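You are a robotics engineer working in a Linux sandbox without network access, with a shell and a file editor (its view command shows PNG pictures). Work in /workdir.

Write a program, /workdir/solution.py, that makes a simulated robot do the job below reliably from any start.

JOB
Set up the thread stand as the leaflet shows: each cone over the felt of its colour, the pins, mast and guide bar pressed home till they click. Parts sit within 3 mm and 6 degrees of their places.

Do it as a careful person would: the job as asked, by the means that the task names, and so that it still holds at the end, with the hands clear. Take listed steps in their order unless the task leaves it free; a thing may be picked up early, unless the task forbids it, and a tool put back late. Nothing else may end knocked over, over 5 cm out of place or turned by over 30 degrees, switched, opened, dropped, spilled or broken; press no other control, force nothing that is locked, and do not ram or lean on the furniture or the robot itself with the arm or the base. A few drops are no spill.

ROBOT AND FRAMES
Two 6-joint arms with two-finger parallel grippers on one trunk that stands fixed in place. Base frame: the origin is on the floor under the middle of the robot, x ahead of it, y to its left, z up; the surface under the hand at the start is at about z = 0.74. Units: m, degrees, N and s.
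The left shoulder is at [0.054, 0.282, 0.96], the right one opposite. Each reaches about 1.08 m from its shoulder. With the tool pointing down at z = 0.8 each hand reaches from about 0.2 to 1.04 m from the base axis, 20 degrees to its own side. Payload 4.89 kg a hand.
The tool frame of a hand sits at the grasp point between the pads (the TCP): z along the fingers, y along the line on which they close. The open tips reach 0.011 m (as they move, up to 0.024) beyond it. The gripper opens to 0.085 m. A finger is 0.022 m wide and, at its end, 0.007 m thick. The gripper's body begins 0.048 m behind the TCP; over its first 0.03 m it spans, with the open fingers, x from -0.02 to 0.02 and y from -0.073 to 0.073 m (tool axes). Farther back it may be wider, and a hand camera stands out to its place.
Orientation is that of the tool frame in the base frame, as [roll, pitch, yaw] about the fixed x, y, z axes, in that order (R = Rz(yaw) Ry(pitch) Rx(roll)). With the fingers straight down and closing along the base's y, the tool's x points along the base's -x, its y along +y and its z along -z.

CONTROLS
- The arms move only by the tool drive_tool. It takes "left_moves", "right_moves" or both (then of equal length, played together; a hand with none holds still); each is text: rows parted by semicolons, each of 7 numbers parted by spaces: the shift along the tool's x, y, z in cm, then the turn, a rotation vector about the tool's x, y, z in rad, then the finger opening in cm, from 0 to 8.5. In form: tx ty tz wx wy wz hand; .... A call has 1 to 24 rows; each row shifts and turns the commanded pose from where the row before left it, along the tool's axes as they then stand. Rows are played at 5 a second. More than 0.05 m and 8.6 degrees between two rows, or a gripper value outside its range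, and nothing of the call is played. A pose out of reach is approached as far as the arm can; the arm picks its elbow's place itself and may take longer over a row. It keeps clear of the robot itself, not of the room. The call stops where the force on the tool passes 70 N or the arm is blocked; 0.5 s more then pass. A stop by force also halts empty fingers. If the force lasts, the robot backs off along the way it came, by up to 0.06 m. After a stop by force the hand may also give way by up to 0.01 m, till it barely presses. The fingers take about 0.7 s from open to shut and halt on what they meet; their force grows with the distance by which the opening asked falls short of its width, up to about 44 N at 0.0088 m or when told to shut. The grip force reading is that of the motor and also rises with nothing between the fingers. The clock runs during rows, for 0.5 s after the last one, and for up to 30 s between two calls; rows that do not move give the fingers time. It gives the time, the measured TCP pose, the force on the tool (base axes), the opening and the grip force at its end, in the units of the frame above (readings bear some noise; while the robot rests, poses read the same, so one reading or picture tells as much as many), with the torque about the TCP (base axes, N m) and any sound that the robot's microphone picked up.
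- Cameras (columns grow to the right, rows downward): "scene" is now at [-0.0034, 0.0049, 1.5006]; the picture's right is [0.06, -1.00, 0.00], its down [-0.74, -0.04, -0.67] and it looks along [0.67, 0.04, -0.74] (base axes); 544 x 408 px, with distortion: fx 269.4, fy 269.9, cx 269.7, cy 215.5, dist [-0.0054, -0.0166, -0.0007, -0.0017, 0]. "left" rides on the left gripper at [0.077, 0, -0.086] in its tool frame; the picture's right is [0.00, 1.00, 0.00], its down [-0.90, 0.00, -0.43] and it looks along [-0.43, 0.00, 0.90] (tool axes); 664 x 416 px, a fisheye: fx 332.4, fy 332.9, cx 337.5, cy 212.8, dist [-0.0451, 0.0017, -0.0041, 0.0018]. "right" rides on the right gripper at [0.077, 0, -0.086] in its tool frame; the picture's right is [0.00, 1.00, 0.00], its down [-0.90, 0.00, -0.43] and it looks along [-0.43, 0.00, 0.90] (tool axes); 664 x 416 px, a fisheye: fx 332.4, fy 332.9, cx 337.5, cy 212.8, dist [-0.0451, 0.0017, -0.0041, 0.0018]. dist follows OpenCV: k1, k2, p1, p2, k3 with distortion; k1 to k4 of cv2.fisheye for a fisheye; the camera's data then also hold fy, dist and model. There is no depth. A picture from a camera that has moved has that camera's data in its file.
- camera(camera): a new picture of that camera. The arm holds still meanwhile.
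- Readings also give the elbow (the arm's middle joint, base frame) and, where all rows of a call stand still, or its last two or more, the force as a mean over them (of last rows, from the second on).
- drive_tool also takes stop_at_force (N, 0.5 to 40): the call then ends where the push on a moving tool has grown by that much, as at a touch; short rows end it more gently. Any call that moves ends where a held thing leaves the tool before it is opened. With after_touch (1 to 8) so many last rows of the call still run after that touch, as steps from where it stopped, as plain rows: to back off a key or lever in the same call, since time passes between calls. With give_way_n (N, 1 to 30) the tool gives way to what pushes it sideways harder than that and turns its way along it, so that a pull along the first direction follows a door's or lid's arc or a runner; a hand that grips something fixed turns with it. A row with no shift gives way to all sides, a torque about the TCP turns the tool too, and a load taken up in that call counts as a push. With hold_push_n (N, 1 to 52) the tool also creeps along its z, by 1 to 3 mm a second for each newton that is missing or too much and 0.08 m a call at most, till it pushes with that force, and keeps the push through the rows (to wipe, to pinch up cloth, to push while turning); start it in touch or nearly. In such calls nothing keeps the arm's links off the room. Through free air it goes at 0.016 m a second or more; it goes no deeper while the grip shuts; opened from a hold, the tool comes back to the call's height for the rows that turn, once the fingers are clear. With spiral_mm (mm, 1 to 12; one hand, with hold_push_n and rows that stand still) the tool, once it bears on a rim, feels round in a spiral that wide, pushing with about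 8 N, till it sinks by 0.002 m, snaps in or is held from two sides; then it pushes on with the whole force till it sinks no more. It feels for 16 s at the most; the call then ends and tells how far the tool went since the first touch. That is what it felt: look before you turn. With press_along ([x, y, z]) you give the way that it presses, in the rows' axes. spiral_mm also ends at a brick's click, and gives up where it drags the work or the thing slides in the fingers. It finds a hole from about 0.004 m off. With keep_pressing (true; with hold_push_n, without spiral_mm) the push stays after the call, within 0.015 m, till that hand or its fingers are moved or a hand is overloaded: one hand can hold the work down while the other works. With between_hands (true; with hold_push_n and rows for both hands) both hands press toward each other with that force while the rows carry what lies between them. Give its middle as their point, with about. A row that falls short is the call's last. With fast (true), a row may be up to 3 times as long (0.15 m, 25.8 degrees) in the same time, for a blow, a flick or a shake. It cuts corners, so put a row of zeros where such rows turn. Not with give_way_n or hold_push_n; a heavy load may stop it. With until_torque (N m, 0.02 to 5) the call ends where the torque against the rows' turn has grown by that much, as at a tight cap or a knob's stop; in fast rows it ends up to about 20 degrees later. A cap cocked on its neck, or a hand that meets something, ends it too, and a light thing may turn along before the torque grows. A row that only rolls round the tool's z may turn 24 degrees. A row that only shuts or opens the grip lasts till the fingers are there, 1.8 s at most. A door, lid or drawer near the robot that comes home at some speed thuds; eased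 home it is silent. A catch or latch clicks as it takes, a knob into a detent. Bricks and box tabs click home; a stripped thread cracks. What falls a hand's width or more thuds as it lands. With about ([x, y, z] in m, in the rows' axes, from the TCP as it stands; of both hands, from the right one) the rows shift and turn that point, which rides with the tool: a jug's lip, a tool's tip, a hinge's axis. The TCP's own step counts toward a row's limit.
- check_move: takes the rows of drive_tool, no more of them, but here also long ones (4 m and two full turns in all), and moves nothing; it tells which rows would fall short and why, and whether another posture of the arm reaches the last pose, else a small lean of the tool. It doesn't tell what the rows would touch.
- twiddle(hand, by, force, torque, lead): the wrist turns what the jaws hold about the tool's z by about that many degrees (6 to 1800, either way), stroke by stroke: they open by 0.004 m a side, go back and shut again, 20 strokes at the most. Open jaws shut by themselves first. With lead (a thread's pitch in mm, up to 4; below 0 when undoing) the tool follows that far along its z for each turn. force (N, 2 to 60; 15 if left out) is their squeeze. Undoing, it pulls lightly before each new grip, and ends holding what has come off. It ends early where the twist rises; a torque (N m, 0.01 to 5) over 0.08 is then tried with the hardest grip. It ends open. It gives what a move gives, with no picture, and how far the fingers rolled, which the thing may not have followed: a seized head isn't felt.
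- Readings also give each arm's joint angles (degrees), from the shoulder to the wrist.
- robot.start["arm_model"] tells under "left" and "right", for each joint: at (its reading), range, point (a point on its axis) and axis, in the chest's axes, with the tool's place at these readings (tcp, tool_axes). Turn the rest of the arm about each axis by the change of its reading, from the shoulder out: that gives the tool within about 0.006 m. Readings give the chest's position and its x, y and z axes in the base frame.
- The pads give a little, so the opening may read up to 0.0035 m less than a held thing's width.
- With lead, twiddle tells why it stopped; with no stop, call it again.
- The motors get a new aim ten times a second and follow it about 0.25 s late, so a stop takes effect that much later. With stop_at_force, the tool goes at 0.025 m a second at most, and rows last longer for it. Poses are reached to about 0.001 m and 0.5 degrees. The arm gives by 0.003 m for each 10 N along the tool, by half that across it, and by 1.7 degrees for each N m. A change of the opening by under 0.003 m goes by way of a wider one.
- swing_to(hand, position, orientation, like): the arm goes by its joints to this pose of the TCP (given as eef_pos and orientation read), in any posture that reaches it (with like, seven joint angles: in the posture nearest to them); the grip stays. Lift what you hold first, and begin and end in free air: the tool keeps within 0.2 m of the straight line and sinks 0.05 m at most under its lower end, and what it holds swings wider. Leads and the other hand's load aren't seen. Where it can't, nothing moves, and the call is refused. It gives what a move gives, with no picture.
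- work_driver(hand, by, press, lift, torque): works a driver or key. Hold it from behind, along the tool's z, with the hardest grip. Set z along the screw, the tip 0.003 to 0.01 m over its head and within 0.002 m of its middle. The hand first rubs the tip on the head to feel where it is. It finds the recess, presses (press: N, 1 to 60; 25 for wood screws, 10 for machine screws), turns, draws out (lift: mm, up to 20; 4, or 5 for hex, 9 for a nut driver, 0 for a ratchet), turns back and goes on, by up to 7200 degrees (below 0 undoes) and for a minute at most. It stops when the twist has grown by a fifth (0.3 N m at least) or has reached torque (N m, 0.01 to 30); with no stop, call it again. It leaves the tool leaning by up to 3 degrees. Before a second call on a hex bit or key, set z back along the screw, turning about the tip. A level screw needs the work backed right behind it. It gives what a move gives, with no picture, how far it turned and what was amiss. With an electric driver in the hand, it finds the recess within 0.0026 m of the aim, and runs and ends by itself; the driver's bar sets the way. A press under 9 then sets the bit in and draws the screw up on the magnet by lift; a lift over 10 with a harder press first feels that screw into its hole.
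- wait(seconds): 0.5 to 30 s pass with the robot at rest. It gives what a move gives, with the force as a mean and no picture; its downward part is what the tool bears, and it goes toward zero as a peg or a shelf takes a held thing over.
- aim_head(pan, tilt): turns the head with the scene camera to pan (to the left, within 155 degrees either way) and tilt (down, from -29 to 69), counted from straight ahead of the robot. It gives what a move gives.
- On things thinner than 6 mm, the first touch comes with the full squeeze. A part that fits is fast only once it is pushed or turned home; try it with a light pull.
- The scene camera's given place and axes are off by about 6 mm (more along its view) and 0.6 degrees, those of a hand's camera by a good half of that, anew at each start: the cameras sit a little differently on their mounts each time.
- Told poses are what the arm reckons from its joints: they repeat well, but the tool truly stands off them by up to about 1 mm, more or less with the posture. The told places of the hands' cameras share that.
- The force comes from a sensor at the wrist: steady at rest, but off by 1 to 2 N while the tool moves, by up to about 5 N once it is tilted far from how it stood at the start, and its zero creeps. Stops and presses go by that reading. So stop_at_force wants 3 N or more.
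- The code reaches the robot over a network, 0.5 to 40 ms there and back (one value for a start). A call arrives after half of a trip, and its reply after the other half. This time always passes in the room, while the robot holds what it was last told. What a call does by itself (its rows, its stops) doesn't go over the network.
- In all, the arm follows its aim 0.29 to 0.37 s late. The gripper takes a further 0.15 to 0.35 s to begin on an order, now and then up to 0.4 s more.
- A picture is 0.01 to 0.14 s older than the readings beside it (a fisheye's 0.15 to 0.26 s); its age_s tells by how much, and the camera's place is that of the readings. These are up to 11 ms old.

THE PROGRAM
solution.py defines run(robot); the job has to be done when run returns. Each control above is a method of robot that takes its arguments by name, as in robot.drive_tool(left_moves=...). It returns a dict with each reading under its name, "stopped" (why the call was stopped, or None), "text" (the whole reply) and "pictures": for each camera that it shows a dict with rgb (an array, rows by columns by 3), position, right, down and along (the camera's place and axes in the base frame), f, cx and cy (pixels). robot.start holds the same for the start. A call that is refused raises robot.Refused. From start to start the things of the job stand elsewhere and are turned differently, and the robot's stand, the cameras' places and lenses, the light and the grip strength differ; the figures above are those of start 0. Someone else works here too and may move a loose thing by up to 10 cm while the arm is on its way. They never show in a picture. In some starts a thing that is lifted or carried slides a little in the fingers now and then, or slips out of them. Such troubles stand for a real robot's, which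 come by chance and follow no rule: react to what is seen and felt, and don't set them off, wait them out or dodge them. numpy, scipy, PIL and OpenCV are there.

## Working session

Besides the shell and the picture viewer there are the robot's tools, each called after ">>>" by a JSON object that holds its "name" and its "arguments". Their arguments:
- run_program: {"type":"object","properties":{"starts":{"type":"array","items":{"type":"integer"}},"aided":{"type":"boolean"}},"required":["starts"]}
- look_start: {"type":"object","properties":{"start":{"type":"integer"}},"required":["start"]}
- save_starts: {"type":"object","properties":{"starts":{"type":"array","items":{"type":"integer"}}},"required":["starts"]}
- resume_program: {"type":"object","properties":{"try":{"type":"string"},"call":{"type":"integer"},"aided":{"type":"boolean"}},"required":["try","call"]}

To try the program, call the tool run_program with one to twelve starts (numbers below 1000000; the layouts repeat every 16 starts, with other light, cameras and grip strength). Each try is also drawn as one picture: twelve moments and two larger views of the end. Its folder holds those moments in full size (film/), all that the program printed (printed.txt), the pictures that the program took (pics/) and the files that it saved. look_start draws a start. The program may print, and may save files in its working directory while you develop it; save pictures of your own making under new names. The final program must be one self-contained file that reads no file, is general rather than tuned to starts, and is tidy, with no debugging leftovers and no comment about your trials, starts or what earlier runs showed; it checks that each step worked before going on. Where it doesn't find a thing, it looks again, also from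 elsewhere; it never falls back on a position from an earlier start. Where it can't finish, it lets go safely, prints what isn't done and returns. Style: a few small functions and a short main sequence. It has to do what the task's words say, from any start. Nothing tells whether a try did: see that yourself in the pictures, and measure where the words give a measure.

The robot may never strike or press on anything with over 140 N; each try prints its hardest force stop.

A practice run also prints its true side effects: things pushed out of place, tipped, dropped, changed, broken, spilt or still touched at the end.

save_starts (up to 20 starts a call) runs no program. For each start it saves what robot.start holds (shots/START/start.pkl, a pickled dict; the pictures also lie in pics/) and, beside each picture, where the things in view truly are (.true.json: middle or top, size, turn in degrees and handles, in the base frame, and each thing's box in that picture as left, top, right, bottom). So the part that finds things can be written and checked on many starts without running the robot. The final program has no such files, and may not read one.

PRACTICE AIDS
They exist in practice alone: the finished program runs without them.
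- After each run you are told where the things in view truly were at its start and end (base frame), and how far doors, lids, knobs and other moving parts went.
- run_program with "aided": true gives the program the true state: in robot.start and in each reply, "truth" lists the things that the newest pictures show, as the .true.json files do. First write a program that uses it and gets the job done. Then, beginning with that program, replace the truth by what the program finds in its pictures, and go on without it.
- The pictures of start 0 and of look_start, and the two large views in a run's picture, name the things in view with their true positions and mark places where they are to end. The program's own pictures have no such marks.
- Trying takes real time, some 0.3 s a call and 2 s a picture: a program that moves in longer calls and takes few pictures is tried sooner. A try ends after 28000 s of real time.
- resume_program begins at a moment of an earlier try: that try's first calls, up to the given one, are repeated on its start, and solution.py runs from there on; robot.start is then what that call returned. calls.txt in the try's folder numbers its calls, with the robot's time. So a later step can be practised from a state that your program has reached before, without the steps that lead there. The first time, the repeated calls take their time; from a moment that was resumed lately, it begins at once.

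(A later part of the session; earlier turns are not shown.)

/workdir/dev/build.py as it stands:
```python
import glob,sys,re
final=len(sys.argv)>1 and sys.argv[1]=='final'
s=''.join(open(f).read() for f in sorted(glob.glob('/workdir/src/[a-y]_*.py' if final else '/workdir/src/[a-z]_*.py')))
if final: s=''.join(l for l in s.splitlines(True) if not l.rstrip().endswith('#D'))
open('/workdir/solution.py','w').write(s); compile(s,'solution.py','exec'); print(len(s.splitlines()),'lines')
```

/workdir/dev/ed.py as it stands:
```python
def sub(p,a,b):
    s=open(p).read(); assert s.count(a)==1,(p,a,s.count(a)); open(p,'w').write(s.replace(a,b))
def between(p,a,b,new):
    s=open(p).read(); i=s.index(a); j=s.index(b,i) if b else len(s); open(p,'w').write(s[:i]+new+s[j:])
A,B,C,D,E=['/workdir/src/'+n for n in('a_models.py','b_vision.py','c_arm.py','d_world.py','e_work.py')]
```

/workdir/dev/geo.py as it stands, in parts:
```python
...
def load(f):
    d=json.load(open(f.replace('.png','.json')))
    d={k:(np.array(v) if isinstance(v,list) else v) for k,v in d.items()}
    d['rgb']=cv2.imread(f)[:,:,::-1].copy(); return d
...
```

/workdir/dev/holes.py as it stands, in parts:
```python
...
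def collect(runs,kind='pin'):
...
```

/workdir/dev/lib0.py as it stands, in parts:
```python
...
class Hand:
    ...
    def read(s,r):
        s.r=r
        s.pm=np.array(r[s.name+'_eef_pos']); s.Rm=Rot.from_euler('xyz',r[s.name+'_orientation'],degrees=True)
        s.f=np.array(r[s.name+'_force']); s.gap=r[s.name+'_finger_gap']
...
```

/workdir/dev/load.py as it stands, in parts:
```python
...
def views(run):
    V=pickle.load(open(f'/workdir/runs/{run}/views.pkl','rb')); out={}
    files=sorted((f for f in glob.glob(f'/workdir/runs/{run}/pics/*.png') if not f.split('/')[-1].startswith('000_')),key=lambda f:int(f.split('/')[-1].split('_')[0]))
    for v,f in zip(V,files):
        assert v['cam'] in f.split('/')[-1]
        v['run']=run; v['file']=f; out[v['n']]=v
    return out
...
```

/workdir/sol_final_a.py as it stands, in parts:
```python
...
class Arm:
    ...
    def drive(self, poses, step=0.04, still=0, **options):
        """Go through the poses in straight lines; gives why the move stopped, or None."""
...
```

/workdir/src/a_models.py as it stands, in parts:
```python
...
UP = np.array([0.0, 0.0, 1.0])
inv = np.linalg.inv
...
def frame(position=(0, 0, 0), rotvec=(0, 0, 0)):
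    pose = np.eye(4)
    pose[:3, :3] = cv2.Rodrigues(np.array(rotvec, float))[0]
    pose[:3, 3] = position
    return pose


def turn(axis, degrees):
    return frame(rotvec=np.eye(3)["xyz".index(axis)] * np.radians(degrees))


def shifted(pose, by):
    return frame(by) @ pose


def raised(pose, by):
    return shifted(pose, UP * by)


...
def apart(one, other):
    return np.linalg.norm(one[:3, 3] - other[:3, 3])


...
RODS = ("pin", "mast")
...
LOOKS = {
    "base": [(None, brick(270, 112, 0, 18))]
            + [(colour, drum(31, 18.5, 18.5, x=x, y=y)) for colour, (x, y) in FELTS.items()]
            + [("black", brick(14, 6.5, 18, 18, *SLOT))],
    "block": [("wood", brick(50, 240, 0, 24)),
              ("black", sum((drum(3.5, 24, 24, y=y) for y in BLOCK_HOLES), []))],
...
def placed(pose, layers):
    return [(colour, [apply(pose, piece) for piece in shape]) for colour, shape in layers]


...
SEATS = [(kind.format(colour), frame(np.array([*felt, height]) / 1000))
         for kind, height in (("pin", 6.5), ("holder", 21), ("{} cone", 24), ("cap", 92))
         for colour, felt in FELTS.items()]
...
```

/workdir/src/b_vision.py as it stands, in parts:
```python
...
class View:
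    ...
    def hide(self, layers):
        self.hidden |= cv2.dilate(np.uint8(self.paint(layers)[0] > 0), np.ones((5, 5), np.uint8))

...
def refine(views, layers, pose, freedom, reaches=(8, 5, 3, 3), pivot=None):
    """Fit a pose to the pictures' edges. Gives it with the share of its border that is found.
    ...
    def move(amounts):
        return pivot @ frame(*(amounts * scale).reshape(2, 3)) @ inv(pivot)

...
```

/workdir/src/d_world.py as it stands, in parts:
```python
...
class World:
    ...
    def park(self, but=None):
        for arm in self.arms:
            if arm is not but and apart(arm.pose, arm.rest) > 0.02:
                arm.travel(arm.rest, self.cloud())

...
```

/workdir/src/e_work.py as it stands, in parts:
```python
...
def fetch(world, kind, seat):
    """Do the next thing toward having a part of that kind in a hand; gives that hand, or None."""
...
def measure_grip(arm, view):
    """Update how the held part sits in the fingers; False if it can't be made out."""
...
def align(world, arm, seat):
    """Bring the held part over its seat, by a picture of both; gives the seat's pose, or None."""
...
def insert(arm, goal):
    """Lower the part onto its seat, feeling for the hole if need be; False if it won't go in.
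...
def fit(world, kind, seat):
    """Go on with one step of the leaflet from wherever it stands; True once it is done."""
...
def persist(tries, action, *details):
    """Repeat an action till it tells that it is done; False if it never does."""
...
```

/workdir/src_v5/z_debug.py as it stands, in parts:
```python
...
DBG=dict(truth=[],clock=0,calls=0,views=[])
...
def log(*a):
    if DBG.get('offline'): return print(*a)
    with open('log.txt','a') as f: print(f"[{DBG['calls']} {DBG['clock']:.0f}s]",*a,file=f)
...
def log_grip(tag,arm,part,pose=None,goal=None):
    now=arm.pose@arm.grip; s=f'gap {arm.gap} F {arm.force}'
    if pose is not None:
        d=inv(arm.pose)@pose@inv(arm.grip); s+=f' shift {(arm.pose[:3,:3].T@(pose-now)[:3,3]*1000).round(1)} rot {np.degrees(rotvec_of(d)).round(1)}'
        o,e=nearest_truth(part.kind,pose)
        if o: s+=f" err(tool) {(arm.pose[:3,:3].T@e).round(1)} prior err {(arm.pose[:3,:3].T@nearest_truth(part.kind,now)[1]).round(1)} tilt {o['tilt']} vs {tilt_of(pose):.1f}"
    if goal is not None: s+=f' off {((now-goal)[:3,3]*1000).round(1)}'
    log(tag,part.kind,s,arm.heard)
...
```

```bash
cd /workdir && cat > dev/map.py <<'E'
import glob,sys,numpy as np,cv2
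fs=sorted(glob.glob(f'runs/{sys.argv[1]}_start*/log.txt')); S=60; W=360
img=np.full((2*W,W*len(fs),3),255,np.uint8)
for i,f in enumerate(fs):
    for j,k in enumerate(('pin','mast')):
        R=np.array([[float(x) for x in l.split()[4:-1]] for l in open(f) if f'MAP {k}' in l])
        o=np.array([i*W+W//2-S,j*W+W//2])
        for t in range(-2,4): cv2.line(img,(int(o[0]+t*S),j*W),(int(o[0]+t*S),j*W+W),(220,220,220) if t else (150,150,150)); cv2.line(img,(i*W,int(o[1]+t*S)),(i*W+W,int(o[1]+t*S)),(220,220,220) if t else (150,150,150))
        cv2.rectangle(img,(i*W,j*W),(i*W+W,j*W+W),0,2); cv2.putText(img,f[9:16]+k,(i*W+5,j*W+18),0,.6,0)
        if not len(R): continue
        hit=R[:,4]<-2
        print(f[9:16],k,len(R),'hits',hit.sum(),'start-poke',(R[:,8:10]-R[:,:2]).mean(0).round(2),(R[:,8:10]-R[:,:2]).std(0).round(2),'end-poke (miss)',(R[~hit,2:4]-R[~hit,:2]).mean(0).round(2),(R[~hit,2:4]-R[~hit,:2]).std(0).round(2),'hit ends',R[hit,2:4].mean(0).round(2),R[hit,2:4].std(0).round(2))
        for r,h in zip(R,hit):
            c=(0,160,0) if h else (0,0,220)
            a,b=(o+r[8:10]*S).astype(int),(o+r[2:4]*S).astype(int)
            cv2.circle(img,tuple(map(int,b)),4,c,-1); cv2.line(img,tuple(map(int,a)),tuple(map(int,b)),c)
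cv2.imwrite('o.png',img)
E
python3 dev/map.py 015 2>&1 | grep -v Warn
```

```text
  print(f[9:16],k,len(R),'hits',hit.sum(),'start-poke',(R[:,8:10]-R[:,:2]).mean(0).round(2),(R[:,8:10]-R[:,:2]).std(0).round(2),'end-poke (miss)',(R[~hit,2:4]-R[~hit,:2]).mean(0).round(2),(R[~hit,2:4]-R[~hit,:2]).std(0).round(2),'hit ends',R[hit,2:4].mean(0).round(2),R[hit,2:4].std(0).round(2))
  ret = um.true_divide(
  ret = _var(a, axis=axis, dtype=dtype, out=out, ddof=ddof,
  arrmean = um.true_divide(arrmean, div, out=arrmean,
  ret = um.true_divide(
start51 pin 60 hits 0 start-poke [0.1  0.02] [0.43 0.6 ] end-poke (miss) [-0.    0.03] [0.43 0.57] hit ends [nan nan] [nan nan]
start51 mast 36 hits 11 start-poke [ 0.01 -0.09] [0.56 0.64] end-poke (miss) [0.07 0.01] [0.59 0.67] hit ends [-0.6 -0. ] [0.26 0.29]
start66 pin 60 hits 24 start-poke [ 0.06 -0.  ] [0.53 0.52] end-poke (miss) [ 0.07 -0.12] [0.36 0.49] hit ends [-0.16  0.16] [0.41 0.27]
start66 mast 36 hits 13 start-poke [-0.08  0.11] [0.53 0.52] end-poke (miss) [0.   0.27] [0.5  0.58] hit ends [-0.47  0.2 ] [0.18 0.34]
start69 pin 60 hits 0 start-poke [0.33 0.11] [0.37 0.43] end-poke (miss) [-0.02  0.06] [0.42 0.43] hit ends [nan nan] [nan nan]
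start69 mast 36 hits 10 start-poke [ 0.07 -0.  ] [0.5  0.58] end-poke (miss) [ 0.04 -0.09] [0.49 0.59] hit ends [-0.63 -0.16] [0.46 0.31]
start70 pin 9 hits 4 start-poke [-0.24 -0.07] [0.82 0.36] end-poke (miss) [-0.12 -0.08] [0.76 0.19] hit ends [-0.59  0.26] [0.25 0.12]
start70 mast 36 hits 7 start-poke [0.   0.16] [0.6  0.72] end-poke (miss) [-0.07  0.13] [0.5  0.57] hit ends [-0.64 -0.17] [0.29 0.27]
```

View /workdir/o.png

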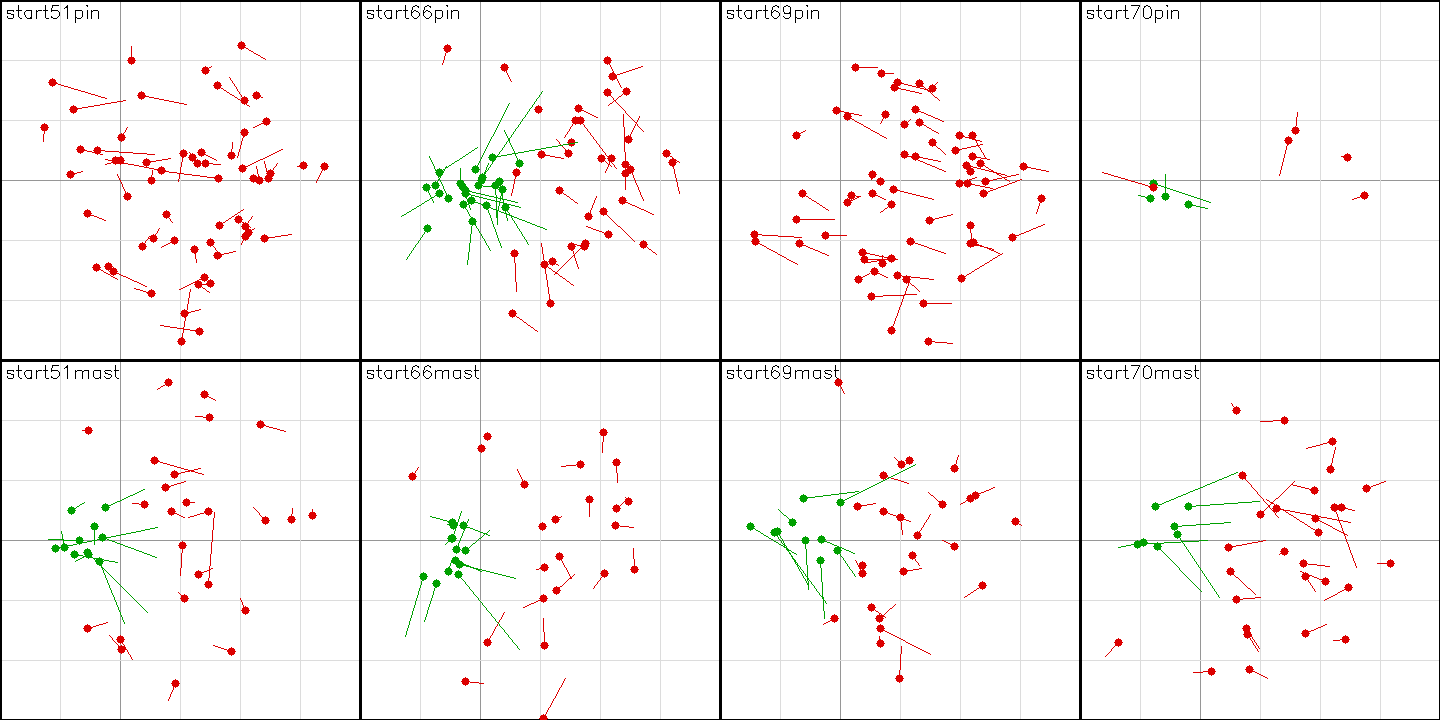

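```bash
cd /workdir && cat > dev/h3.py <<'E'
import sys; sys.path.insert(0,'dev')
from holes import *
D=collect('007,008,009,010,011,012,014,015'.split(','),'pin')
rows=[]
for d in D:
    v=[v for v in pickle.load(open('runs/'+d['f']+'/views.pkl','rb')) if v['n']==d['n']][0]
    T=v['truth']; b=[o for o in T if 'base' in o['name']]; c=(v['pose']@v['grip'])[:3,3]
    p=[o for o in T if o['name']=='spool pin' and np.linalg.norm(np.array(o['centre'])[:2]-c[:2])<0.01]
    if not b or not p or p[0]['tilt']>3: continue
    if d['f'].startswith('015') and rows and rows[-1][3]==d['f'] and len(d['P'])<15: continue
    ty=np.degrees(np.arctan2(v['pose'][1,0],v['pose'][0,0]))
    rows.append(((p[0]['yaw']-b[0]['yaw'])%360,len(d['P'])-1,d['ok'],d['f'],(p[0]['yaw']-ty)%360,(ty-b[0]['yaw'])%360))
print(p[0])
for r in sorted(rows,key=lambda r:r[0]%90):
    if r[1]>2: print(f'rel {r[0]:.0f} mod90 {r[0]%90:.0f} pokes {r[1]} {r[2]} {r[3]} pin-tool {r[4]:.0f} tool-base {r[5]:.0f}')
print('easy',sorted(int(r[0]) for r in rows if r[1]<=2))
print('easy pin-tool',sorted(int(r[4]) for r in rows if r[1]<=2))
E
python3 dev/h3.py; cat shots/5/pics/000_scene.true.json | python3 -c "
import json,sys
for o in json.load(sys.stdin):
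    if 'pin' in str(o)[:40]: print(o)" | head -5
```

```text
{'name': 'spool pin', 'centre': [0.655, 0.214, 0.833], 'size': [0.022, 0.022, 0.105], 'yaw': -71.0, 'tilt': 0, 'foot_top_z': [0.78, 0.885]}
rel 0 mod90 0 pokes 5 True 007_start4 pin-tool 90 tool-base 270
rel 0 mod90 0 pokes 19 False 012_start54 pin-tool 88 tool-base 272
rel 181 mod90 1 pokes 6 True 008_start1 pin-tool 90 tool-base 91
rel 15 mod90 15 pokes 4 True 012_start57 pin-tool 285 tool-base 90
rel 199 mod90 19 pokes 4 True 009_start18 pin-tool 106 tool-base 93
rel 225 mod90 45 pokes 5 True 014_start69 pin-tool 134 tool-base 90
rel 139 mod90 49 pokes 19 False 012_start55 pin-tool 50 tool-base 89
rel 332 mod90 62 pokes 19 False 011_start51 pin-tool 61 tool-base 271
rel 344 mod90 74 pokes 13 True 009_start24 pin-tool 75 tool-base 269
rel 74 mod90 74 pokes 8 True 012_start54 pin-tool 164 tool-base 270
rel 74 mod90 74 pokes 19 False 014_start69 pin-tool 343 tool-base 91
rel 345 mod90 75 pokes 4 True 009_start25 pin-tool 74 tool-base 271
rel 255 mod90 75 pokes 19 False 014_start69 pin-tool 164 tool-base 91
rel 256 mod90 76 pokes 19 False 014_start69 pin-tool 166 tool-base 90
rel 354 mod90 84 pokes 7 True 011_start41 pin-tool 83 tool-base 272
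rel 179 mod90 89 pokes 19 False 014_start69 pin-tool 88 tool-base 91
rel 179 mod90 89 pokes 19 False 014_start69 pin-tool 88 tool-base 91
easy [0, 0, 0, 0, 0, 0, 0, 0, 0, 0, 0, 0, 0, 0, 0, 0, 1, 1, 1, 1, 1, 1, 1, 2, 2, 2, 14, 15, 16, 37, 75, 76, 102, 148, 179, 179, 180, 180, 180, 181, 181, 181, 181, 181, 183, 183, 194, 196, 198, 199, 286, 315, 328, 329, 331, 331, 333, 333, 343, 344, 344, 345, 345, 345, 345, 345, 359, 359, 359, 359]
easy pin-tool [14, 44, 59, 60, 60, 60, 61, 61, 61, 72, 73, 74, 74, 74, 74, 75, 75, 88, 88, 88, 89, 89, 89, 89, 89, 89, 89, 89, 89, 89, 89, 89, 89, 89, 89, 89, 90, 90, 90, 90, 90, 90, 90, 90, 90, 90, 90, 90, 90, 90, 90, 90, 90, 90, 90, 91, 91, 91, 92, 103, 104, 105, 105, 105, 105, 195, 284, 307, 344, 345]
```

```bash
cd /workdir && for s in 69 51; do grep -v "travel\|survey\|lowered" runs/015_start$s/log.txt | grep -v MAP | sed -n 10,22p | cut -c1-200; grep "MAP pin" runs/015_start$s/log.txt | awk '$7<0.1' | cut -c1-120 | head -12; done; grep "lowered pin" runs/015_start69/log.txt | sed -n '1,3p;58,90p' | awk '{printf "%s ", substr($0, index($0,"off")+4)}'
```

```text
[29 57s] calibration right [-2.27 -0.13 -0.82] [-0.36  0.22 -0.07] [0.2  0.37 0.55]
[34 76s] carrier block 0.66 [0.6732 0.2062 0.7408] -94.7 err [ 0.2 -0.8  0.8] yaw 0.3 tilt 0
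[34 76s] plan pin: left cost 0.3 lean 0 roll -3
[37 88s] measured pin 1.00 [0.585  0.2137 0.752 ] -94.7 err [ 1.  -1.3  0.5] yaw 0.3 tilt 0
[40 94s] shut pin gap 0.008 F [0.  0.8 0.3] 
[45 100s] in hand 0.92 pin gap 0.008 F [ 0.   0.3 -0.2] shift [ 0.4 -0.7  0.1] rot [ 0.  0. -0.] err(tool) [-1.4 -0.8  0.3] prior err [-1.7 -0.2  0.2] tilt 0 vs 0.1 
[45 100s] carrier base 1.00 [0.4603 0.0298 0.7399] 84.1 err [ 0.3 -0.2  0.2] yaw 0.1 tilt 0
[170 250s] in hand 0.00 pin gap 0.008 F [-0.4  1.1 -0.3] shift [0. 0. 0.] rot [ 0.  0. -0.] err(tool) [-8.8 -0.1  3.5] prior err [-8.8 -0.1  3.5] tilt 28 vs 0.4 
[170 250s] carrier base 1.00 [0.4603 0.0297 0.7402] 84.0 err [ 0.3 -0.3  0.4] yaw 0.0 tilt 0
[183 268s] pressed pin [0.8 1.2 3.9] [  0.5  -0.6 -30.2] 
[188 281s] TROUBLE the pin did not go in
[197 298s]    guess 0.71 tilt 97 [0.7655 0.0059 0.7461] [ 0.86 -0.49 -0.13] share 0.48 merit 0.89
[197 298s]    guess 0.59 tilt 83 [0.7669 0.005  0.7457] [-0.87  0.48  0.12] share 0.41 merit 0.19
[55 113s] MAP pin -0.45 0.93 -0.25 0.92 -0.1 0.7 0.8 1.0 0.11 0.93 False
[59 117s] MAP pin -0.6 -0.39 -0.72 -0.75 0.0 0.3 0.9 1.0 -0.58 -0.83 False
[93 158s] MAP pin -0.74 -0.1 -1.42 0.9 0.0 0.6 0.6 0.8 -0.65 0.95 False
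[107 175s] MAP pin -0.75 0.31 -0.72 0.66 -0.3 0.2 0.4 1.1 -0.1 0.65 False
[121 192s] MAP pin -0.59 0.84 -0.68 1.06 -0.1 -0.0 0.6 1.5 -0.2 1.25 False
[149 226s] MAP pin -0.4 0.64 -0.63 0.22 -0.8 0.1 1.0 0.9 -0.2 0.5 False
[151 228s] MAP pin -0.19 -1.31 -0.06 -1.16 -0.8 0.6 0.6 0.3 0.35 -1.08 False
[167 248s] MAP pin -0.49 0.42 -1.41 1.02 -1.8 0.1 0.9 0.1 -0.71 1.4 False
[29 58s] calibration right [-2.25 -3.76 -0.2 ] [-0.15  0.29  0.12] [0.18 0.33 0.49]
[34 74s] carrier block 0.87 [0.764  0.2895 0.7401] -112.1 err [ 3.  -1.5  0.1] yaw -1.1 tilt 0
[34 74s] plan pin: left cost 0.2 lean 0 roll -4
[37 79s] measured pin 1.00 [0.6756 0.3225 0.752 ] -112.1 err [-1.4 -0.5  0.5] yaw -1.1 tilt 0
[40 83s] shut pin gap 0.0082 F [-0.4 -0.1  0.4] 
[45 89s] in hand 0.92 pin gap 0.0082 F [-0.2 -0.2  0. ] shift [-1.3 -0.6 -0. ] rot [ 0.  -0.1 -0. ] err(tool) [-0.8 -0.1  0.5] prior err [0.5 0.5 0.5] tilt 0 vs 0.4 
[45 89s] carrier base 1.00 [0.7294 0.0115 0.7399] -87.4 err [-2.6 -1.5  0.1] yaw -1.4 tilt 0
[170 232s] in hand 0.00 pin gap 0.0082 F [-0.1  0.4  0.3] shift [0. 0. 0.] rot [ 0. -0.  0.] err(tool) [-8.5 -0.5  2.7] prior err [-8.5 -0.5  2.7] tilt 30 vs 0.2 
[170 232s] carrier base 1.00 [0.7292 0.0113 0.7401] -87.4 err [-2.8 -1.7  0.4] yaw -1.4 tilt 0
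[185 251s] pressed pin [-0.6  0.6  4.6] [  1.    0.  -33.4] 
[190 264s] TROUBLE the pin did not go in
[200 283s]    guess 0.66 tilt 94 [0.5863 0.3904 0.7473] [ 0.86  0.5  -0.08] share 0.44 merit 1.08
[200 283s]    guess 0.55 tilt 88 [0.5861 0.3899 0.7476] [-0.86 -0.51  0.04] share 0.33 merit 0.66
[53 99s] MAP pin 0.06 0.49 -0.11 1.52 -0.1 -0.1 -0.1 0.8 0.44 1.77 False
[55 101s] MAP pin -0.45 0.93 -0.82 -0.09 0.1 0.1 0.1 0.8 -0.62 -0.15 False
[59 106s] MAP pin -0.6 -0.39 -0.66 -0.51 -0.1 -0.2 -0.1 0.6 -0.3 -0.42 False
[65 112s] MAP pin 0.43 0.4 -0.55 0.55 -0.3 -0.2 0.1 1.0 -0.25 0.68 False
[93 144s] MAP pin -0.74 -0.1 -0.78 -1.17 -0.3 0.2 -0.3 0.5 0.09 -1.32 False
[107 160s] MAP pin -0.75 0.31 -1.26 -0.88 -0.2 0.2 0.3 0.4 -1.27 -0.65 False
[115 169s] MAP pin 0.44 -0.68 0.02 -0.71 -0.1 -0.2 -0.2 0.5 0.13 -0.88 False
[119 174s] MAP pin 0.27 0.08 -0.08 -0.32 -0.1 0.4 0.1 0.2 0.02 -0.4 False
[121 176s] MAP pin -0.59 0.84 -0.39 1.46 -0.2 0.3 0.0 0.2 -0.04 1.65 False
[145 203s] MAP pin 0.59 -0.46 -0.37 -0.49 -0.9 0.1 0.0 0.4 0.58 -0.43 False
[151 210s] MAP pin -0.19 -1.31 -1.12 -1.63 -1.2 0.5 0.2 0.2 -0.23 -1.36 False
[165 226s] MAP pin -0.02 0.56 -0.19 1.44 -1.7 0.7 0.0 0.5 -0.19 1.47 False
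[ 1.   4.8 11.3]  [-2.2 -0.2 11.3]  [-2.  -0.3 11.2]  [-1.2 -0.8  4.2]  [-2.1  1.   4.1]  [-0.1  0.4  3.8]  [1.5 0.9 3.4]  [0.  5.9 2.7]  [ 0.3 -0.3  2. ]  [ 1.  -0.5  0.8]  [-1.6  0.6 -0.1]  [ 1.  -1.6 -1.2]  [ 1.   1.7 -3.2]  [ 1.2  4.6 11.1]  [-1.   0.2 11.2]  [ 1.6 -0.3  5.9]  
```

```bash
cd /workdir && cat dev/t8.py; ls runs/015_start69/pics | sed -n 12,20p
```

```text
exec(open('/workdir/dev/load.py').read())
ims=[]
for spec in sys.argv[2:]:
    st,n=spec.split(':'); v=views(f'{sys.argv[1]}_start{st}')[int(n)]
    ims.append(cv2.resize(cv2.imread(v['file']),None,fx=0.75,fy=0.75,interpolation=cv2.INTER_AREA))
grid(ims,'/workdir/o.png',2)
013_left.png
017_left.json
017_left.png
020_left.json
020_left.png
025_right.json
025_right.png
029_right.json
029_right.png
```

```bash
cd /workdir && cp -r src src_v6 && cat dev/load.py && python3 - <<'E'
exec(open('dev/ed.py').read())
between(E,'def measure_grip(','def align(','''def measure_grip(arm, view):
    """Update how the held part sits in the fingers; False if it can't be made out.

    How far a rod has slid along itself doesn't show well, and is left to be felt.
    """
    layers, held, rod = LOOKS[arm.part.kind], arm.pose @ arm.grip, arm.part.kind in RODS
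    pivot = arm.pose @ frame((0, 0, 0.012))
    pose, share = refine([view], layers, held, (1.5, 0.7, 0.5, 0.1, 0.4, 0.3), (6, 3, 3), pivot)
    log_grip(f"in hand {share:.2f}", arm, arm.part, pose)  #D
    if share < 0.78 or apart(pose, held) > 0.003:
        slips = product(range(-12, 13, 2), [0]) if rod else product((0, -8, 8), range(0, 25, 4))
        starts = [raised(pivot @ turn("y", swing) @ inv(pivot) @ held, -slide / 1000)
                  for swing, slide in slips]
        freedom = (0.7, 0.7, 0.3, 0.1, 2, 0.3) if rod else (1.2, 0.7, 2, 0.3, 3, 0.3)
        fits = [refine([view], layers, start, freedom, (6, 3, 3), pivot) for start in starts]
        pose, share = max([(pose, share + 0.02)] + fits, key=lambda fit: fit[1])
        log_grip(f"  again {share:.2f}", arm, arm.part, pose)  #D
    if share > (0.65 if rod else 0.45):
        arm.grip = inv(arm.pose) @ pose
    view.hide(placed(arm.pose @ arm.grip, layers))
    return rod or share > 0.45


''')
E
cat > src/z_exp.py <<'E'
def drift_test(world):
    for kind,seat in (SEATS[0],SEATS[12]):
        arm=None
        while not arm: arm=fetch(world,kind,seat)
        def look():
            goal=None
            while goal is None: goal=align(world,arm,seat)
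            return goal
        goal=look(); rim=0.0115
        for step,force,bound in ((0.001,3,0),(0.002,3,0),(0.002,0,0.003),(0.005,4,0),(0.002,3,0)):
            g0=arm.grip.copy(); H=[]
            for i in range(6):
                home=goal@inv(arm.grip); start=shifted(home,home[:3,1]*0.005*(-1)**i+UP*(rim+0.005))
                arm.move([raised(arm.aim, max((start - arm.aim)[2, 3], 0)), start], 0.015)
                if bound: arm.drive([raised(arm.aim,-0.005-bound)],step)
                else: arm.drive([raised(arm.aim,-0.016)],step,stop_at_force=force)
                H.append((round((arm.pose-home)[2,3]*1000,1),arm.force[2]))
            arm.move([raised(arm.pose,0.02)],0.01); goal=look()
            log('DRIFT',kind,step,force,bound,'foot',((arm.grip-g0)[:3,3]*1000).round(1),np.array(H).T.round(1).tolist())
        persist(3,fit,world,kind,seat); arm.heard=''
    world.park()
DBG['experiment']=drift_test
E
python3 dev/build.py
```

```text
import sys,glob,pickle,json,time,re
sys.path.insert(0,'/workdir/dev')
exec(''.join(open(f).read() for f in sorted(glob.glob('/workdir/src/[a-z]_*.py'))))
DBG['offline']=True
from geo import load
np.set_printoptions(precision=4,suppress=True,linewidth=160)
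NAMES={'thread stand base':'base','black cone holder':'holder','blue spool cap':'cap','spool pin':'pin','flat mast':'mast','orange guide bar':'bar','wooden pin block':'block',**{c+' thread cone':c+' cone' for c in FELTS}}
def tpose(o): return frame([*o['centre'][:2],o['foot_top_z'][0]])@turn('z',o['yaw'])
def overlay(view,layers,im=None,k=3,edges=True):
    if im is None: im=cv2.resize(view.lens['rgb'][:,:,::-1],None,fx=k,fy=k,interpolation=cv2.INTER_CUBIC)
    n,P,px,nr=contour(view,layers)
    for p in px: cv2.circle(im,tuple(np.int32((p+.5)*k*16-8)),14,(255,0,255),-1,cv2.LINE_AA,4)
    return im
from PIL import Image
def views(run):
    V=pickle.load(open(f'/workdir/runs/{run}/views.pkl','rb')); out={}
    files=sorted((f for f in glob.glob(f'/workdir/runs/{run}/pics/*.png') if not f.split('/')[-1].startswith('000_')),key=lambda f:int(f.split('/')[-1].split('_')[0]))
    for v,f in zip(V,files):
        assert v['cam'] in f.split('/')[-1]
        v['run']=run; v['file']=f; out[v['n']]=v
    return out
def getview(v):
    f=v['file']
    view=View(dict(v['lens'],rgb=np.array(Image.open(f).convert('RGB')))); view.pose=v['cam_pose']
    if v['cam']!='scene': hide_fingers(view,v['pose'],v['gap'])
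    return view
def hide_fingers(view,pose,gap):
    boxes = hand_boxes(gap)
    fingers = [piece + middle for middle, half in boxes[[0, 3, 4, 5, 6, 7, 8]]
               for piece in brick(*half[:2] * 2000, -half[2] * 1000, half[2] * 1000)]
    view.hide(placed(pose, [(None, fingers)]))

def grid(ims,out,cols):
    h=max(i.shape[0] for i in ims); w=max(i.shape[1] for i in ims)
    ims=[np.pad(i,((0,h-i.shape[0]),(0,w-i.shape[1]),(0,0))) for i in ims]
    while len(ims)%cols: ims.append(np.zeros_like(ims[0]))
    cv2.imwrite(out,np.vstack([np.hstack(ims[i:i+cols]) for i in range(0,len(ims),cols)]))
class FakeRobot:
    def __init__(s,start=0): s.start=pickle.load(open(f'/workdir/shots/{start}/start.pkl','rb'))

def true_world(st):
    w=World(FakeRobot(st)); T={}
    for f in glob.glob(f'/workdir/shots/{st}/pics/*.true.json'):
        J=json.load(open(f)); J=J if isinstance(J,list) else J.get('things') or J.get('truth')
        for o in J: T[(o['name'],tuple(o['centre']))]=o
    T=list(T.values()); w.leaflet.place=find_leaflet(View(w.robot.start['pictures']['scene']))
    pins=[o for o in T if NAMES.get(o['name'])=='mast']
    for o in T:
        k=NAMES.get(o['name'])
        if k in ('base','block'): getattr(w,k).place=tpose(o)
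        elif k in LOOSE: next(p for p in w.parts if p.kind==k and p.place is None).place=tpose(o)
    if not w.block.known: w.block.place=frame((0.7,0.9,TABLE))
    elif pins and np.linalg.norm(w.parts[-1].pose[:2,3]-pins[0]['centre'][:2])>0.02: w.block.place=w.block.place@turn('z',180)
    if w.base.pose[0,1]<0: w.base.place=w.base.place@turn('z',180)
    for a in w.arms: a.pose=a.aim=a.rest
    return w
1702 lines
```

>>> {"name": "run_program", "arguments": {"starts": [69,51,70], "aided": true}}

```text
start 69: the program ran to its end; ended at 694 s after 430 calls; force stops 0; side effects: none; picture: runs/016_start69/film.png
truly, at the start (base frame, m): thread stand base middle [0.46, 0.03, 0.749], turned 84.0 degrees; black cone holder middle [0.448, 0.221, 0.757], turned 96.0 degrees; yellow thread cone middle [0.636, -0.047, 0.774], turned 76.0 degrees; blue spool cap middle [0.664, 0.108, 0.747], turned -122.0 degrees; black cone holder middle [0.743, 0.119, 0.757], turned -98.0 degrees; green thread cone middle [0.769, -0.239, 0.774], turned -22.0 degrees; blue spool cap middle [0.833, -0.068, 0.747], turned 1.0 degrees; black cone holder middle [0.563, 0.348, 0.757], turned -22.0 degrees; red thread cone middle [0.452, -0.234, 0.774], turned 113.0 degrees; blue spool cap middle [0.81, -0.164, 0.747], turned 177.0 degrees; spool pin middle [0.584, 0.215, 0.804], turned -95.0 degrees; spool pin middle [0.638, 0.21, 0.804], turned -95.0 degrees; spool pin middle [0.693, 0.206, 0.804], turned -95.0 degrees; flat mast middle [0.758, 0.2, 0.832], turned -95.0 degrees; orange guide bar middle [0.717, 0.321, 0.748], turned 158.0 degrees; wooden pin block middle [0.673, 0.207, 0.752], turned -95.0 degrees
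truly, at the end (base frame, m): thread stand base middle [0.459, 0.03, 0.749], turned 84.0 degrees; black cone holder middle [0.448, 0.221, 0.757], turned 96.0 degrees; yellow thread cone middle [0.636, -0.047, 0.774], turned 76.0 degrees; blue spool cap middle [0.664, 0.108, 0.747], turned -122.0 degrees; black cone holder middle [0.743, 0.119, 0.757], turned -98.0 degrees; green thread cone middle [0.769, -0.239, 0.774], turned -22.0 degrees; blue spool cap middle [0.833, -0.068, 0.747], turned 1.0 degrees; black cone holder middle [0.563, 0.348, 0.757], turned -22.0 degrees; red thread cone middle [0.452, -0.234, 0.774], turned 113.0 degrees; blue spool cap middle [0.81, -0.164, 0.747], turned 177.0 degrees; spool pin middle [0.804, 0.389, 0.748], turned -132.0 degrees; spool pin middle [0.638, 0.21, 0.804], turned -95.0 degrees; spool pin middle [0.693, 0.206, 0.804], turned -95.0 degrees; flat mast middle [0.421, 0.034, 0.827], turned -96.0 degrees; orange guide bar middle [0.717, 0.321, 0.748], turned 158.0 degrees
the pin did not go in
the pin did not go in
the pin did not go in

start 51: the program ran to its end; ended at 516 s after 325 calls; force stops 0; side effects: none; picture: runs/016_start51/film.png
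truly, at the start (base frame, m): thread stand base middle [0.732, 0.013, 0.749], turned -86.0 degrees; black cone holder middle [0.764, 0.45, 0.757], turned -150.0 degrees; yellow thread cone middle [0.757, -0.189, 0.774], turned 177.0 degrees; blue spool cap middle [0.86, -0.305, 0.747], turned -172.0 degrees; black cone holder middle [0.457, 0.263, 0.757], turned 31.0 degrees; green thread cone middle [0.474, -0.107, 0.774], turned 22.0 degrees; blue spool cap middle [0.657, -0.274, 0.747], turned -95.0 degrees; black cone holder middle [0.556, 0.205, 0.757], turned -107.0 degrees; red thread cone middle [0.613, 0.115, 0.774], turned 81.0 degrees; blue spool cap middle [0.898, 0.024, 0.747], turned 169.0 degrees; spool pin middle [0.677, 0.323, 0.804], turned -111.0 degrees; spool pin middle [0.728, 0.304, 0.804], turned -111.0 degrees; spool pin middle [0.78, 0.284, 0.804], turned -111.0 degrees; flat mast middle [0.84, 0.262, 0.832], turned -111.0 degrees; orange guide bar middle [0.611, -0.074, 0.748], turned 82.0 degrees; wooden pin block middle [0.761, 0.291, 0.752], turned -111.0 degrees
truly, at the end (base frame, m): thread stand base middle [0.732, 0.013, 0.749], turned -86.0 degrees; black cone holder middle [0.764, 0.45, 0.757], turned -150.0 degrees; yellow thread cone middle [0.757, -0.189, 0.774], turned 177.0 degrees; blue spool cap middle [0.86, -0.305, 0.747], turned -172.0 degrees; black cone holder middle [0.457, 0.263, 0.757], turned 31.0 degrees; green thread cone middle [0.474, -0.107, 0.774], turned 22.0 degrees; blue spool cap middle [0.657, -0.274, 0.747], turned -95.0 degrees; black cone holder middle [0.556, 0.205, 0.757], turned -107.0 degrees; red thread cone middle [0.613, 0.115, 0.774], turned 81.0 degrees; blue spool cap middle [0.898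, 0.024, 0.747], turned 169.0 degrees; spool pin middle [0.712, 0.099, 0.799], turned 138.0 degrees; spool pin middle [0.728, 0.303, 0.804], turned -110.0 degrees; spool pin middle [0.78, 0.284, 0.804], turned -110.0 degrees; flat mast middle [0.77, 0.015, 0.827], turned -86.0 degrees; orange guide bar middle [0.611, -0.074, 0.748], turned 82.0 degrees
the pin did not go in

start 70: the program ran to its end; ended at 368 s after 244 calls; force stops 0; side effects: none; picture: runs/016_start70/film.png
truly, at the start (base frame, m): thread stand base middle [0.68, 0.128, 0.749], turned -87.0 degrees; black cone holder middle [0.526, 0.143, 0.757], turned -36.0 degrees; yellow thread cone middle [0.949, -0.167, 0.774], turned 126.0 degrees; blue spool cap middle [0.875, -0.043, 0.747], turned -176.0 degrees; black cone holder middle [0.419, 0.266, 0.757], turned 62.0 degrees; green thread cone middle [0.792, -0.122, 0.774], turned -105.0 degrees; blue spool cap middle [0.639, -0.068, 0.747], turned -29.0 degrees; black cone holder middle [0.567, 0.34, 0.757], turned 84.0 degrees; red thread cone middle [0.478, -0.001, 0.774], turned 62.0 degrees; blue spool cap middle [0.671, -0.165, 0.747], turned -104.0 degrees; spool pin middle [0.655, 0.321, 0.804], turned -80.0 degrees; spool pin middle [0.709, 0.33, 0.804], turned -80.0 degrees; spool pin middle [0.763, 0.339, 0.804], turned -80.0 degrees; flat mast middle [0.827, 0.35, 0.832], turned -80.0 degrees; orange guide bar middle [0.813, 0.073, 0.748], turned 80.0 degrees; wooden pin block middle [0.743, 0.336, 0.752], turned -80.0 degrees
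truly, at the end (base frame, m): thread stand base middle [0.679, 0.128, 0.749], turned -87.0 degrees; black cone holder middle [0.526, 0.143, 0.757], turned -36.0 degrees; yellow thread cone middle [0.949, -0.167, 0.774], turned 126.0 degrees; blue spool cap middle [0.875, -0.043, 0.747], turned -176.0 degrees; black cone holder middle [0.419, 0.266, 0.757], turned 62.0 degrees; green thread cone middle [0.792, -0.122, 0.774], turned -105.0 degrees; blue spool cap middle [0.639, -0.068, 0.747], turned -29.0 degrees; black cone holder middle [0.567, 0.34, 0.757], turned 84.0 degrees; red thread cone middle [0.478, -0.001, 0.774], turned 62.0 degrees; blue spool cap middle [0.671, -0.165, 0.747], turned -104.0 degrees; spool pin middle [0.661, 0.215, 0.799], turned -89.0 degrees; spool pin middle [0.709, 0.329, 0.804], turned -80.0 degrees; spool pin middle [0.763, 0.339, 0.804], turned -80.0 degrees; flat mast middle [0.717, 0.131, 0.827], turned -86.0 degrees; orange guide bar middle [0.813, 0.073, 0.748], turned 80.0 degrees
```

```bash
cd /workdir && for s in 69 51 70; do grep "DRIFT\|in hand\|again" runs/016_start$s/log.txt | head -24| sed 's/gap.*shift/shift/; s/prior err \[[^]]*\]//' | cut -c1-170; echo; done
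```

```text
[45 102s] in hand 0.98 pin shift [-0.  -0.   0.1] rot [ 0.  0. -0.] err(tool) [-1.2 -0.7  0.2]  tilt 0 vs 0.0 
[61 126s] in hand 0.94 pin shift [-0.1  0.3  0.1] rot [-0.  0.  0.] err(tool) [-1.8 -0.6  0.2]  tilt 0 vs 0.4 
[61 126s] DRIFT pin 0.001 3 0 foot [-0.1  0.3  0.1] [[11.2, 11.1, 11.0, 11.2, 11.1, 11.2], [0.7, 0.2, 0.3, 0.7, 0.0, 0.6]]
[77 146s] in hand 0.98 pin shift [ 0.3 -0.4  0.1] rot [0. 0. 0.] err(tool) [-1.4 -0.9  0.6]  tilt 0 vs 0.3 
[77 146s] DRIFT pin 0.002 3 0 foot [ 0.3 -0.4  0.1] [[10.9, 10.8, 10.9, 10.9, 10.8, 11.1], [0.8, 0.4, 0.8, 0.4, 0.5, 0.5]]
[93 167s] in hand 0.85 pin shift [2.  0.2 0. ] rot [-0.   0.2  0. ] err(tool) [-0.6 -1.3  3.6]  tilt 3 vs 0.5 
[93 167s] DRIFT pin 0.002 0 0.003 foot [2.  0.2 0. ] [[10.7, 10.6, 10.5, 8.3, 8.0, 7.8], [3.7, 9.2, 13.1, 14.0, 12.9, 10.7]]
[109 186s] in hand 0.88 pin shift [ 1.9 -0.1 -0.1] rot [ 0.   0.1 -0. ] err(tool) [ 1.1 -1.1  3.8]  tilt 5 vs 0.0 
[109 186s] DRIFT pin 0.005 4 0 foot [ 1.9 -0.1 -0.1] [[8.2, 8.3, 8.2, 8.3, 8.2, 8.1], [1.2, 1.1, 0.8, 1.1, 1.1, 1.1]]
[125 208s] in hand 0.87 pin shift [ 0.8  0.5 -0.1] rot [-0.  0.  0.] err(tool) [ 1.8 -0.1  2.8]  tilt 5 vs 0.2 
[125 208s] DRIFT pin 0.002 3 0 foot [ 0.8  0.5 -0.1] [[8.2, 8.2, 8.1, 8.1, 8.3, 8.1], [0.5, 1.0, 0.7, 0.5, 0.6, 0.3]]
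[128 210s] in hand 0.93 pin shift [-0.2 -0.3 -0.2] rot [ 0. -0. -0.] err(tool) [ 1.9 -0.7  2.8]  tilt 5 vs 0.5 
[211 368s] in hand 0.74 pin shift [-1.5 -2.1 -0. ] rot [ 0.  -0.1  0. ] err(tool) [-1.4 -0.4  2.4]  tilt 0 vs 0.5 
[211 368s]   again 0.76 pin shift [-1.5 -2.1 -0. ] rot [ 0.  -0.1  0. ] err(tool) [-1.4 -0.4  2.4]  tilt 0 vs 0.5 
[282 494s] in hand 0.68 pin shift [-1.7  0.6 -0. ] rot [-0.  -0.1  0. ] err(tool) [-1.4 -0.7 -0. ]  tilt 0 vs 0.1 
[282 494s]   again 0.74 pin shift [-2.4  0.6  0. ] rot [-0.  -2.1 -0. ] err(tool) [-0.4 -0.6  0.1]  tilt 0 vs 2.0 
[338 575s] in hand 0.95 mast shift [ 0.2 -0.3 -0.1] rot [0.  0.3 0. ] err(tool) [-0.9 -0.  -0.4]  tilt 0 vs 0.3 
[354 598s] in hand 0.96 mast shift [-0.3 -0.3 -0. ] rot [0.  0.1 0. ] err(tool) [-2.  -0.6 -0.7]  tilt 1 vs 0.3 
[354 598s] DRIFT mast 0.001 3 0 foot [-0.3 -0.3 -0. ] [[11.7, 11.6, 11.5, 11.6, 11.5, 11.5], [0.2, 0.4, 0.1, 1.0, 1.0, 0.0]]
[370 618s] in hand 0.99 mast shift [0.4 0.2 0.1] rot [-0.  0.  0.] err(tool) [-1.5 -0.7  0.2]  tilt 1 vs 0.4 
[370 618s] DRIFT mast 0.002 3 0 foot [0.4 0.2 0.1] [[11.4, 11.7, 11.4, 11.7, 11.4, 11.5], [0.8, 0.1, 0.5, 0.3, 0.1, 0.4]]
[386 639s] in hand 0.98 mast shift [-0.6  1.7 -0.2] rot [-0.1  0.3  0. ] err(tool) [-1.9  0.6  0.8]  tilt 2 vs 0.6 
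[386 639s] DRIFT mast 0.002 0 0.003 foot [-0.6  1.7 -0.2] [[11.4, 11.5, 3.7, 11.3, 11.0, 3.4], [5.5, 12.3, 1.7, 7.2, 13.8, 1.1]]
[402 657s] in hand 0.99 mast shift [ 1.3  0.5 -0. ] rot [-0.   0.3  0. ] err(tool) [-2.1  0.4  0.7]  tilt 1 vs 0.6 

[45 99s] in hand 0.90 pin shift [-0.9 -1.5  0. ] rot [ 0. -0.  0.] err(tool) [-0.8  0.1 -0.2]  tilt 0 vs 0.2 
[61 122s] in hand 0.84 pin shift [-0.1 -0.   0. ] rot [ 0.  0. -0.] err(tool) [-0.4 -0.5  0.2]  tilt 0 vs 0.5 
[61 122s] DRIFT pin 0.001 3 0 foot [-0.1 -0.   0. ] [[12.0, 11.8, 11.7, 11.8, 11.9, 11.7], [0.8, 0.3, 0.8, 0.7, 0.3, 0.7]]
[77 141s] in hand 0.90 pin shift [0.5 0.1 0.1] rot [-0.   0.1 -0. ] err(tool) [ 0.1 -0.9  0.1]  tilt 1 vs 0.2 
[77 141s] DRIFT pin 0.002 3 0 foot [0.5 0.1 0.1] [[11.5, 11.3, 11.4, 11.3, 11.3, 11.3], [0.5, 0.8, 1.2, 0.8, 0.7, 0.8]]
[93 160s] in hand 0.83 pin shift [4.7 0.1 0.1] rot [-0.   0.3  0. ] err(tool) [ 3.  -0.5  3.6]  tilt 6 vs 0.5 
[93 160s]   again 0.85 pin shift [4.7 0.1 0.1] rot [-0.   0.3  0. ] err(tool) [ 3.  -0.5  3.6]  tilt 6 vs 0.5 
[93 160s] DRIFT pin 0.002 0 0.003 foot [4.7 0.1 0.1] [[11.3, 11.3, 10.6, 8.8, 8.4, 8.0], [5.9, 9.8, 14.9, 14.7, 16.0, 14.9]]
[109 178s] in hand 0.94 pin shift [ 2.5 -0.5 -0. ] rot [ 0.   0.2 -0. ] err(tool) [ 4.5 -0.7  2.9]  tilt 8 vs 0.1 
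[109 178s] DRIFT pin 0.005 4 0 foot [ 2.5 -0.5 -0. ] [[8.3, 8.3, 7.9, 8.2, 7.9, 8.1], [0.8, 1.4, 0.3, 1.0, 0.9, 0.8]]
[125 199s] in hand 0.96 pin shift [ 0.6 -0.2 -0.1] rot [ 0.  0. -0.] err(tool) [ 4.4 -1.2  2.8]  tilt 8 vs 0.3 
[125 199s] DRIFT pin 0.002 3 0 foot [ 0.6 -0.2 -0.1] [[7.8, 7.7, 7.9, 7.8, 7.9, 7.8], [0.9, 0.3, 1.3, 0.9, 0.4, 0.8]]
[128 202s] in hand 0.98 pin shift [-0.   0.3 -0.1] rot [-0.  0.  0.] err(tool) [ 4.4 -0.7  2.8]  tilt 8 vs 0.3 
[211 373s] in hand 0.86 pin shift [-0.7  1.3 -0. ] rot [-0. -0.  0.] err(tool) [-0.2 -0.5  0.6]  tilt 0 vs 0.4 
[233 402s] in hand 1.00 mast shift [ 0.9 -0.  -0.1] rot [ 0.   0.3 -0. ] err(tool) [ 0.1 -0.3  0.5]  tilt 0 vs 0.4 
[249 424s] in hand 1.00 mast shift [ 0.2 -0.3 -0. ] rot [ 0.   0.1 -0. ] err(tool) [-0.9  0.2 -0.1]  tilt 0 vs 0.0 
[249 424s] DRIFT mast 0.001 3 0 foot [ 0.2 -0.3 -0. ] [[11.9, 11.8, 11.6, 11.7, 11.8, 11.7], [0.1, 0.5, 0.4, 0.6, 0.3, 0.2]]
[265 444s] in hand 1.00 mast shift [ 0.   0.1 -0. ] rot [-0.   0.1 -0. ] err(tool) [-0.9  0.1 -0.2]  tilt 1 vs 0.1 
[265 444s] DRIFT mast 0.002 3 0 foot [ 0.   0.1 -0. ] [[11.7, 11.6, 11.8, 11.5, 11.7, 11.9], [0.6, 0.2, 0.7, 0.6, 0.2, 0.6]]
[281 463s] in hand 1.00 mast shift [-0.5  1.2 -0. ] rot [-0. -0.  0.] err(tool) [-1.4  0.2  0.7]  tilt 1 vs 0.2 
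[281 463s] DRIFT mast 0.002 0 0.003 foot [-0.5  1.2 -0. ] [[11.3, 11.5, 3.4, 11.1, 11.3, 2.2], [4.9, 9.3, 0.9, 5.8, 9.3, 0.6]]
[297 480s] in hand 0.98 mast shift [ 0.4  0.4 -0.1] rot [-0.   0.2  0. ] err(tool) [-1.2  0.7  1.1]  tilt 1 vs 0.1 
[297 480s] DRIFT mast 0.005 4 0 foot [ 0.4  0.4 -0.1] [[11.0, 11.0, 10.9, 11.0, 10.8, 11.1], [0.8, 0.1, 0.1, 0.4, 0.6, 0.4]]
[313 499s] in hand 0.98 mast shift [0.2 0.3 0. ] rot [-0.  0.  0.] err(tool) [-1.4  1.1  1.1]  tilt 1 vs 0.3 

[45 123s] in hand 0.94 pin shift [-0.1 -1.1  0. ] rot [ 0.  0. -0.] err(tool) [-1.7 -1.4  0.2]  tilt 0 vs 0.1 
[61 146s] in hand 0.87 pin shift [ 0.1 -0.2  0. ] rot [0. 0. 0.] err(tool) [-1.2 -1.4  0.1]  tilt 0 vs 0.1 
[61 146s] DRIFT pin 0.001 3 0 foot [ 0.1 -0.2  0. ] [[11.0, 11.2, 11.3, 11.2, 11.4, 11.2], [0.6, 0.5, 0.3, 0.7, 1.3, 0.8]]
[77 165s] in hand 0.93 pin shift [-0.  -0.1  0. ] rot [0. 0. 0.] err(tool) [-1.2 -1.7  0.5]  tilt 0 vs 0.3 
[77 165s] DRIFT pin 0.002 3 0 foot [-0.  -0.1  0. ] [[11.1, 10.9, 11.1, 11.1, 11.1, 11.2], [1.1, 1.0, 0.8, 0.7, 0.1, 0.8]]
[93 184s] in hand 0.86 pin shift [2.  0.3 0. ] rot [-0.   0.2  0. ] err(tool) [-1.1 -1.4  2.7]  tilt 3 vs 0.1 
[93 184s] DRIFT pin 0.002 0 0.003 foot [2.  0.3 0. ] [[11.0, 11.3, 10.8, 10.7, 10.1, 8.6], [7.2, 10.6, 17.0, 22.4, 24.9, 25.7]]
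[109 202s] in hand 0.91 pin shift [ 0.8 -0.2 -0.1] rot [ 0.  0. -0.] err(tool) [ 0.3 -0.9  2.4]  tilt 3 vs 0.1 
[109 202s] DRIFT pin 0.005 4 0 foot [ 0.8 -0.2 -0.1] [[8.9, 8.8, 9.1, 8.9, 9.0, 8.9], [0.6, 1.0, 1.0, 1.1, 1.1, 1.3]]
[125 222s] in hand 0.85 pin shift [ 0.1  0.1 -0.1] rot [-0.  0. -0.] err(tool) [ 0.  -0.6  2.6]  tilt 3 vs 0.4 
[125 222s] DRIFT pin 0.002 3 0 foot [ 0.1  0.1 -0.1] [[9.1, 8.9, 8.9, 8.8, 8.9, 8.9], [0.3, 0.8, 0.8, 1.8, 0.6, 1.0]]
[128 225s] in hand 0.87 pin shift [ 0.3 -0.2 -0.1] rot [ 0.  0. -0.] err(tool) [ 0.1 -1.   2.6]  tilt 3 vs 0.4 
[150 254s] in hand 0.98 mast shift [-0.5 -0.6 -0.2] rot [ 0.   0.2 -0. ] err(tool) [-2.2 -0.7  0.4]  tilt 0 vs 0.1 
[166 276s] in hand 0.98 mast shift [ 0.3  0.1 -0. ] rot [-0.   0.1 -0. ] err(tool) [-2.  -0.8  0.2]  tilt 1 vs 0.2 
[166 276s] DRIFT mast 0.001 3 0 foot [ 0.3  0.1 -0. ] [[11.4, 11.5, 11.5, 11.6, 11.5, 11.5], [0.8, 0.4, 0.6, 0.5, 0.3, 0.4]]
[182 295s] in hand 0.98 mast shift [0.  0.  0.1] rot [-0. -0. -0.] err(tool) [-1.7 -1.2  0.5]  tilt 1 vs 0.3 
[182 295s] DRIFT mast 0.002 3 0 foot [0.  0.  0.1] [[11.4, 11.5, 11.5, 11.6, 11.6, 11.6], [1.1, 0.0, 0.7, 0.3, 0.6, 0.3]]
[198 314s] in hand 0.99 mast shift [-0.1  0.6 -0.1] rot [-0.   0.1 -0. ] err(tool) [-1.8 -0.3  0.3]  tilt 1 vs 0.4 
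[198 314s] DRIFT mast 0.002 0 0.003 foot [-0.1  0.6 -0.1] [[11.3, 11.4, 3.8, 11.4, 11.3, 3.3], [6.3, 10.4, 1.8, 6.6, 12.4, 2.2]]
[214 331s] in hand 0.98 mast shift [ 0.2 -0.2  0. ] rot [ 0.   0.1 -0. ] err(tool) [-1.4 -1.1 -0.2]  tilt 1 vs 0.3 
[214 331s] DRIFT mast 0.005 4 0 foot [ 0.2 -0.2  0. ] [[11.6, 11.2, 11.2, 11.4, 11.5, 11.4], [1.2, 0.9, 1.4, 0.5, 0.5, 0.5]]
[230 350s] in hand 0.99 mast shift [-0.2  0.2  0. ] rot [-0.  0. -0.] err(tool) [-1.7 -0.6 -0.1]  tilt 1 vs 0.3 
[230 350s] DRIFT mast 0.002 3 0 foot [-0.2  0.2  0. ] [[11.2, 11.3, 11.3, 11.4, 11.2, 11.3], [1.2, 0.7, 0.5, 0.7, 1.1, 0.4]]
[233 353s] in hand 0.97 mast shift [-0.2 -0.3  0. ] rot [ 0. -0. -0.] err(tool) [-2.5 -1.2 -0. ]  tilt 0 vs 0.3 
```

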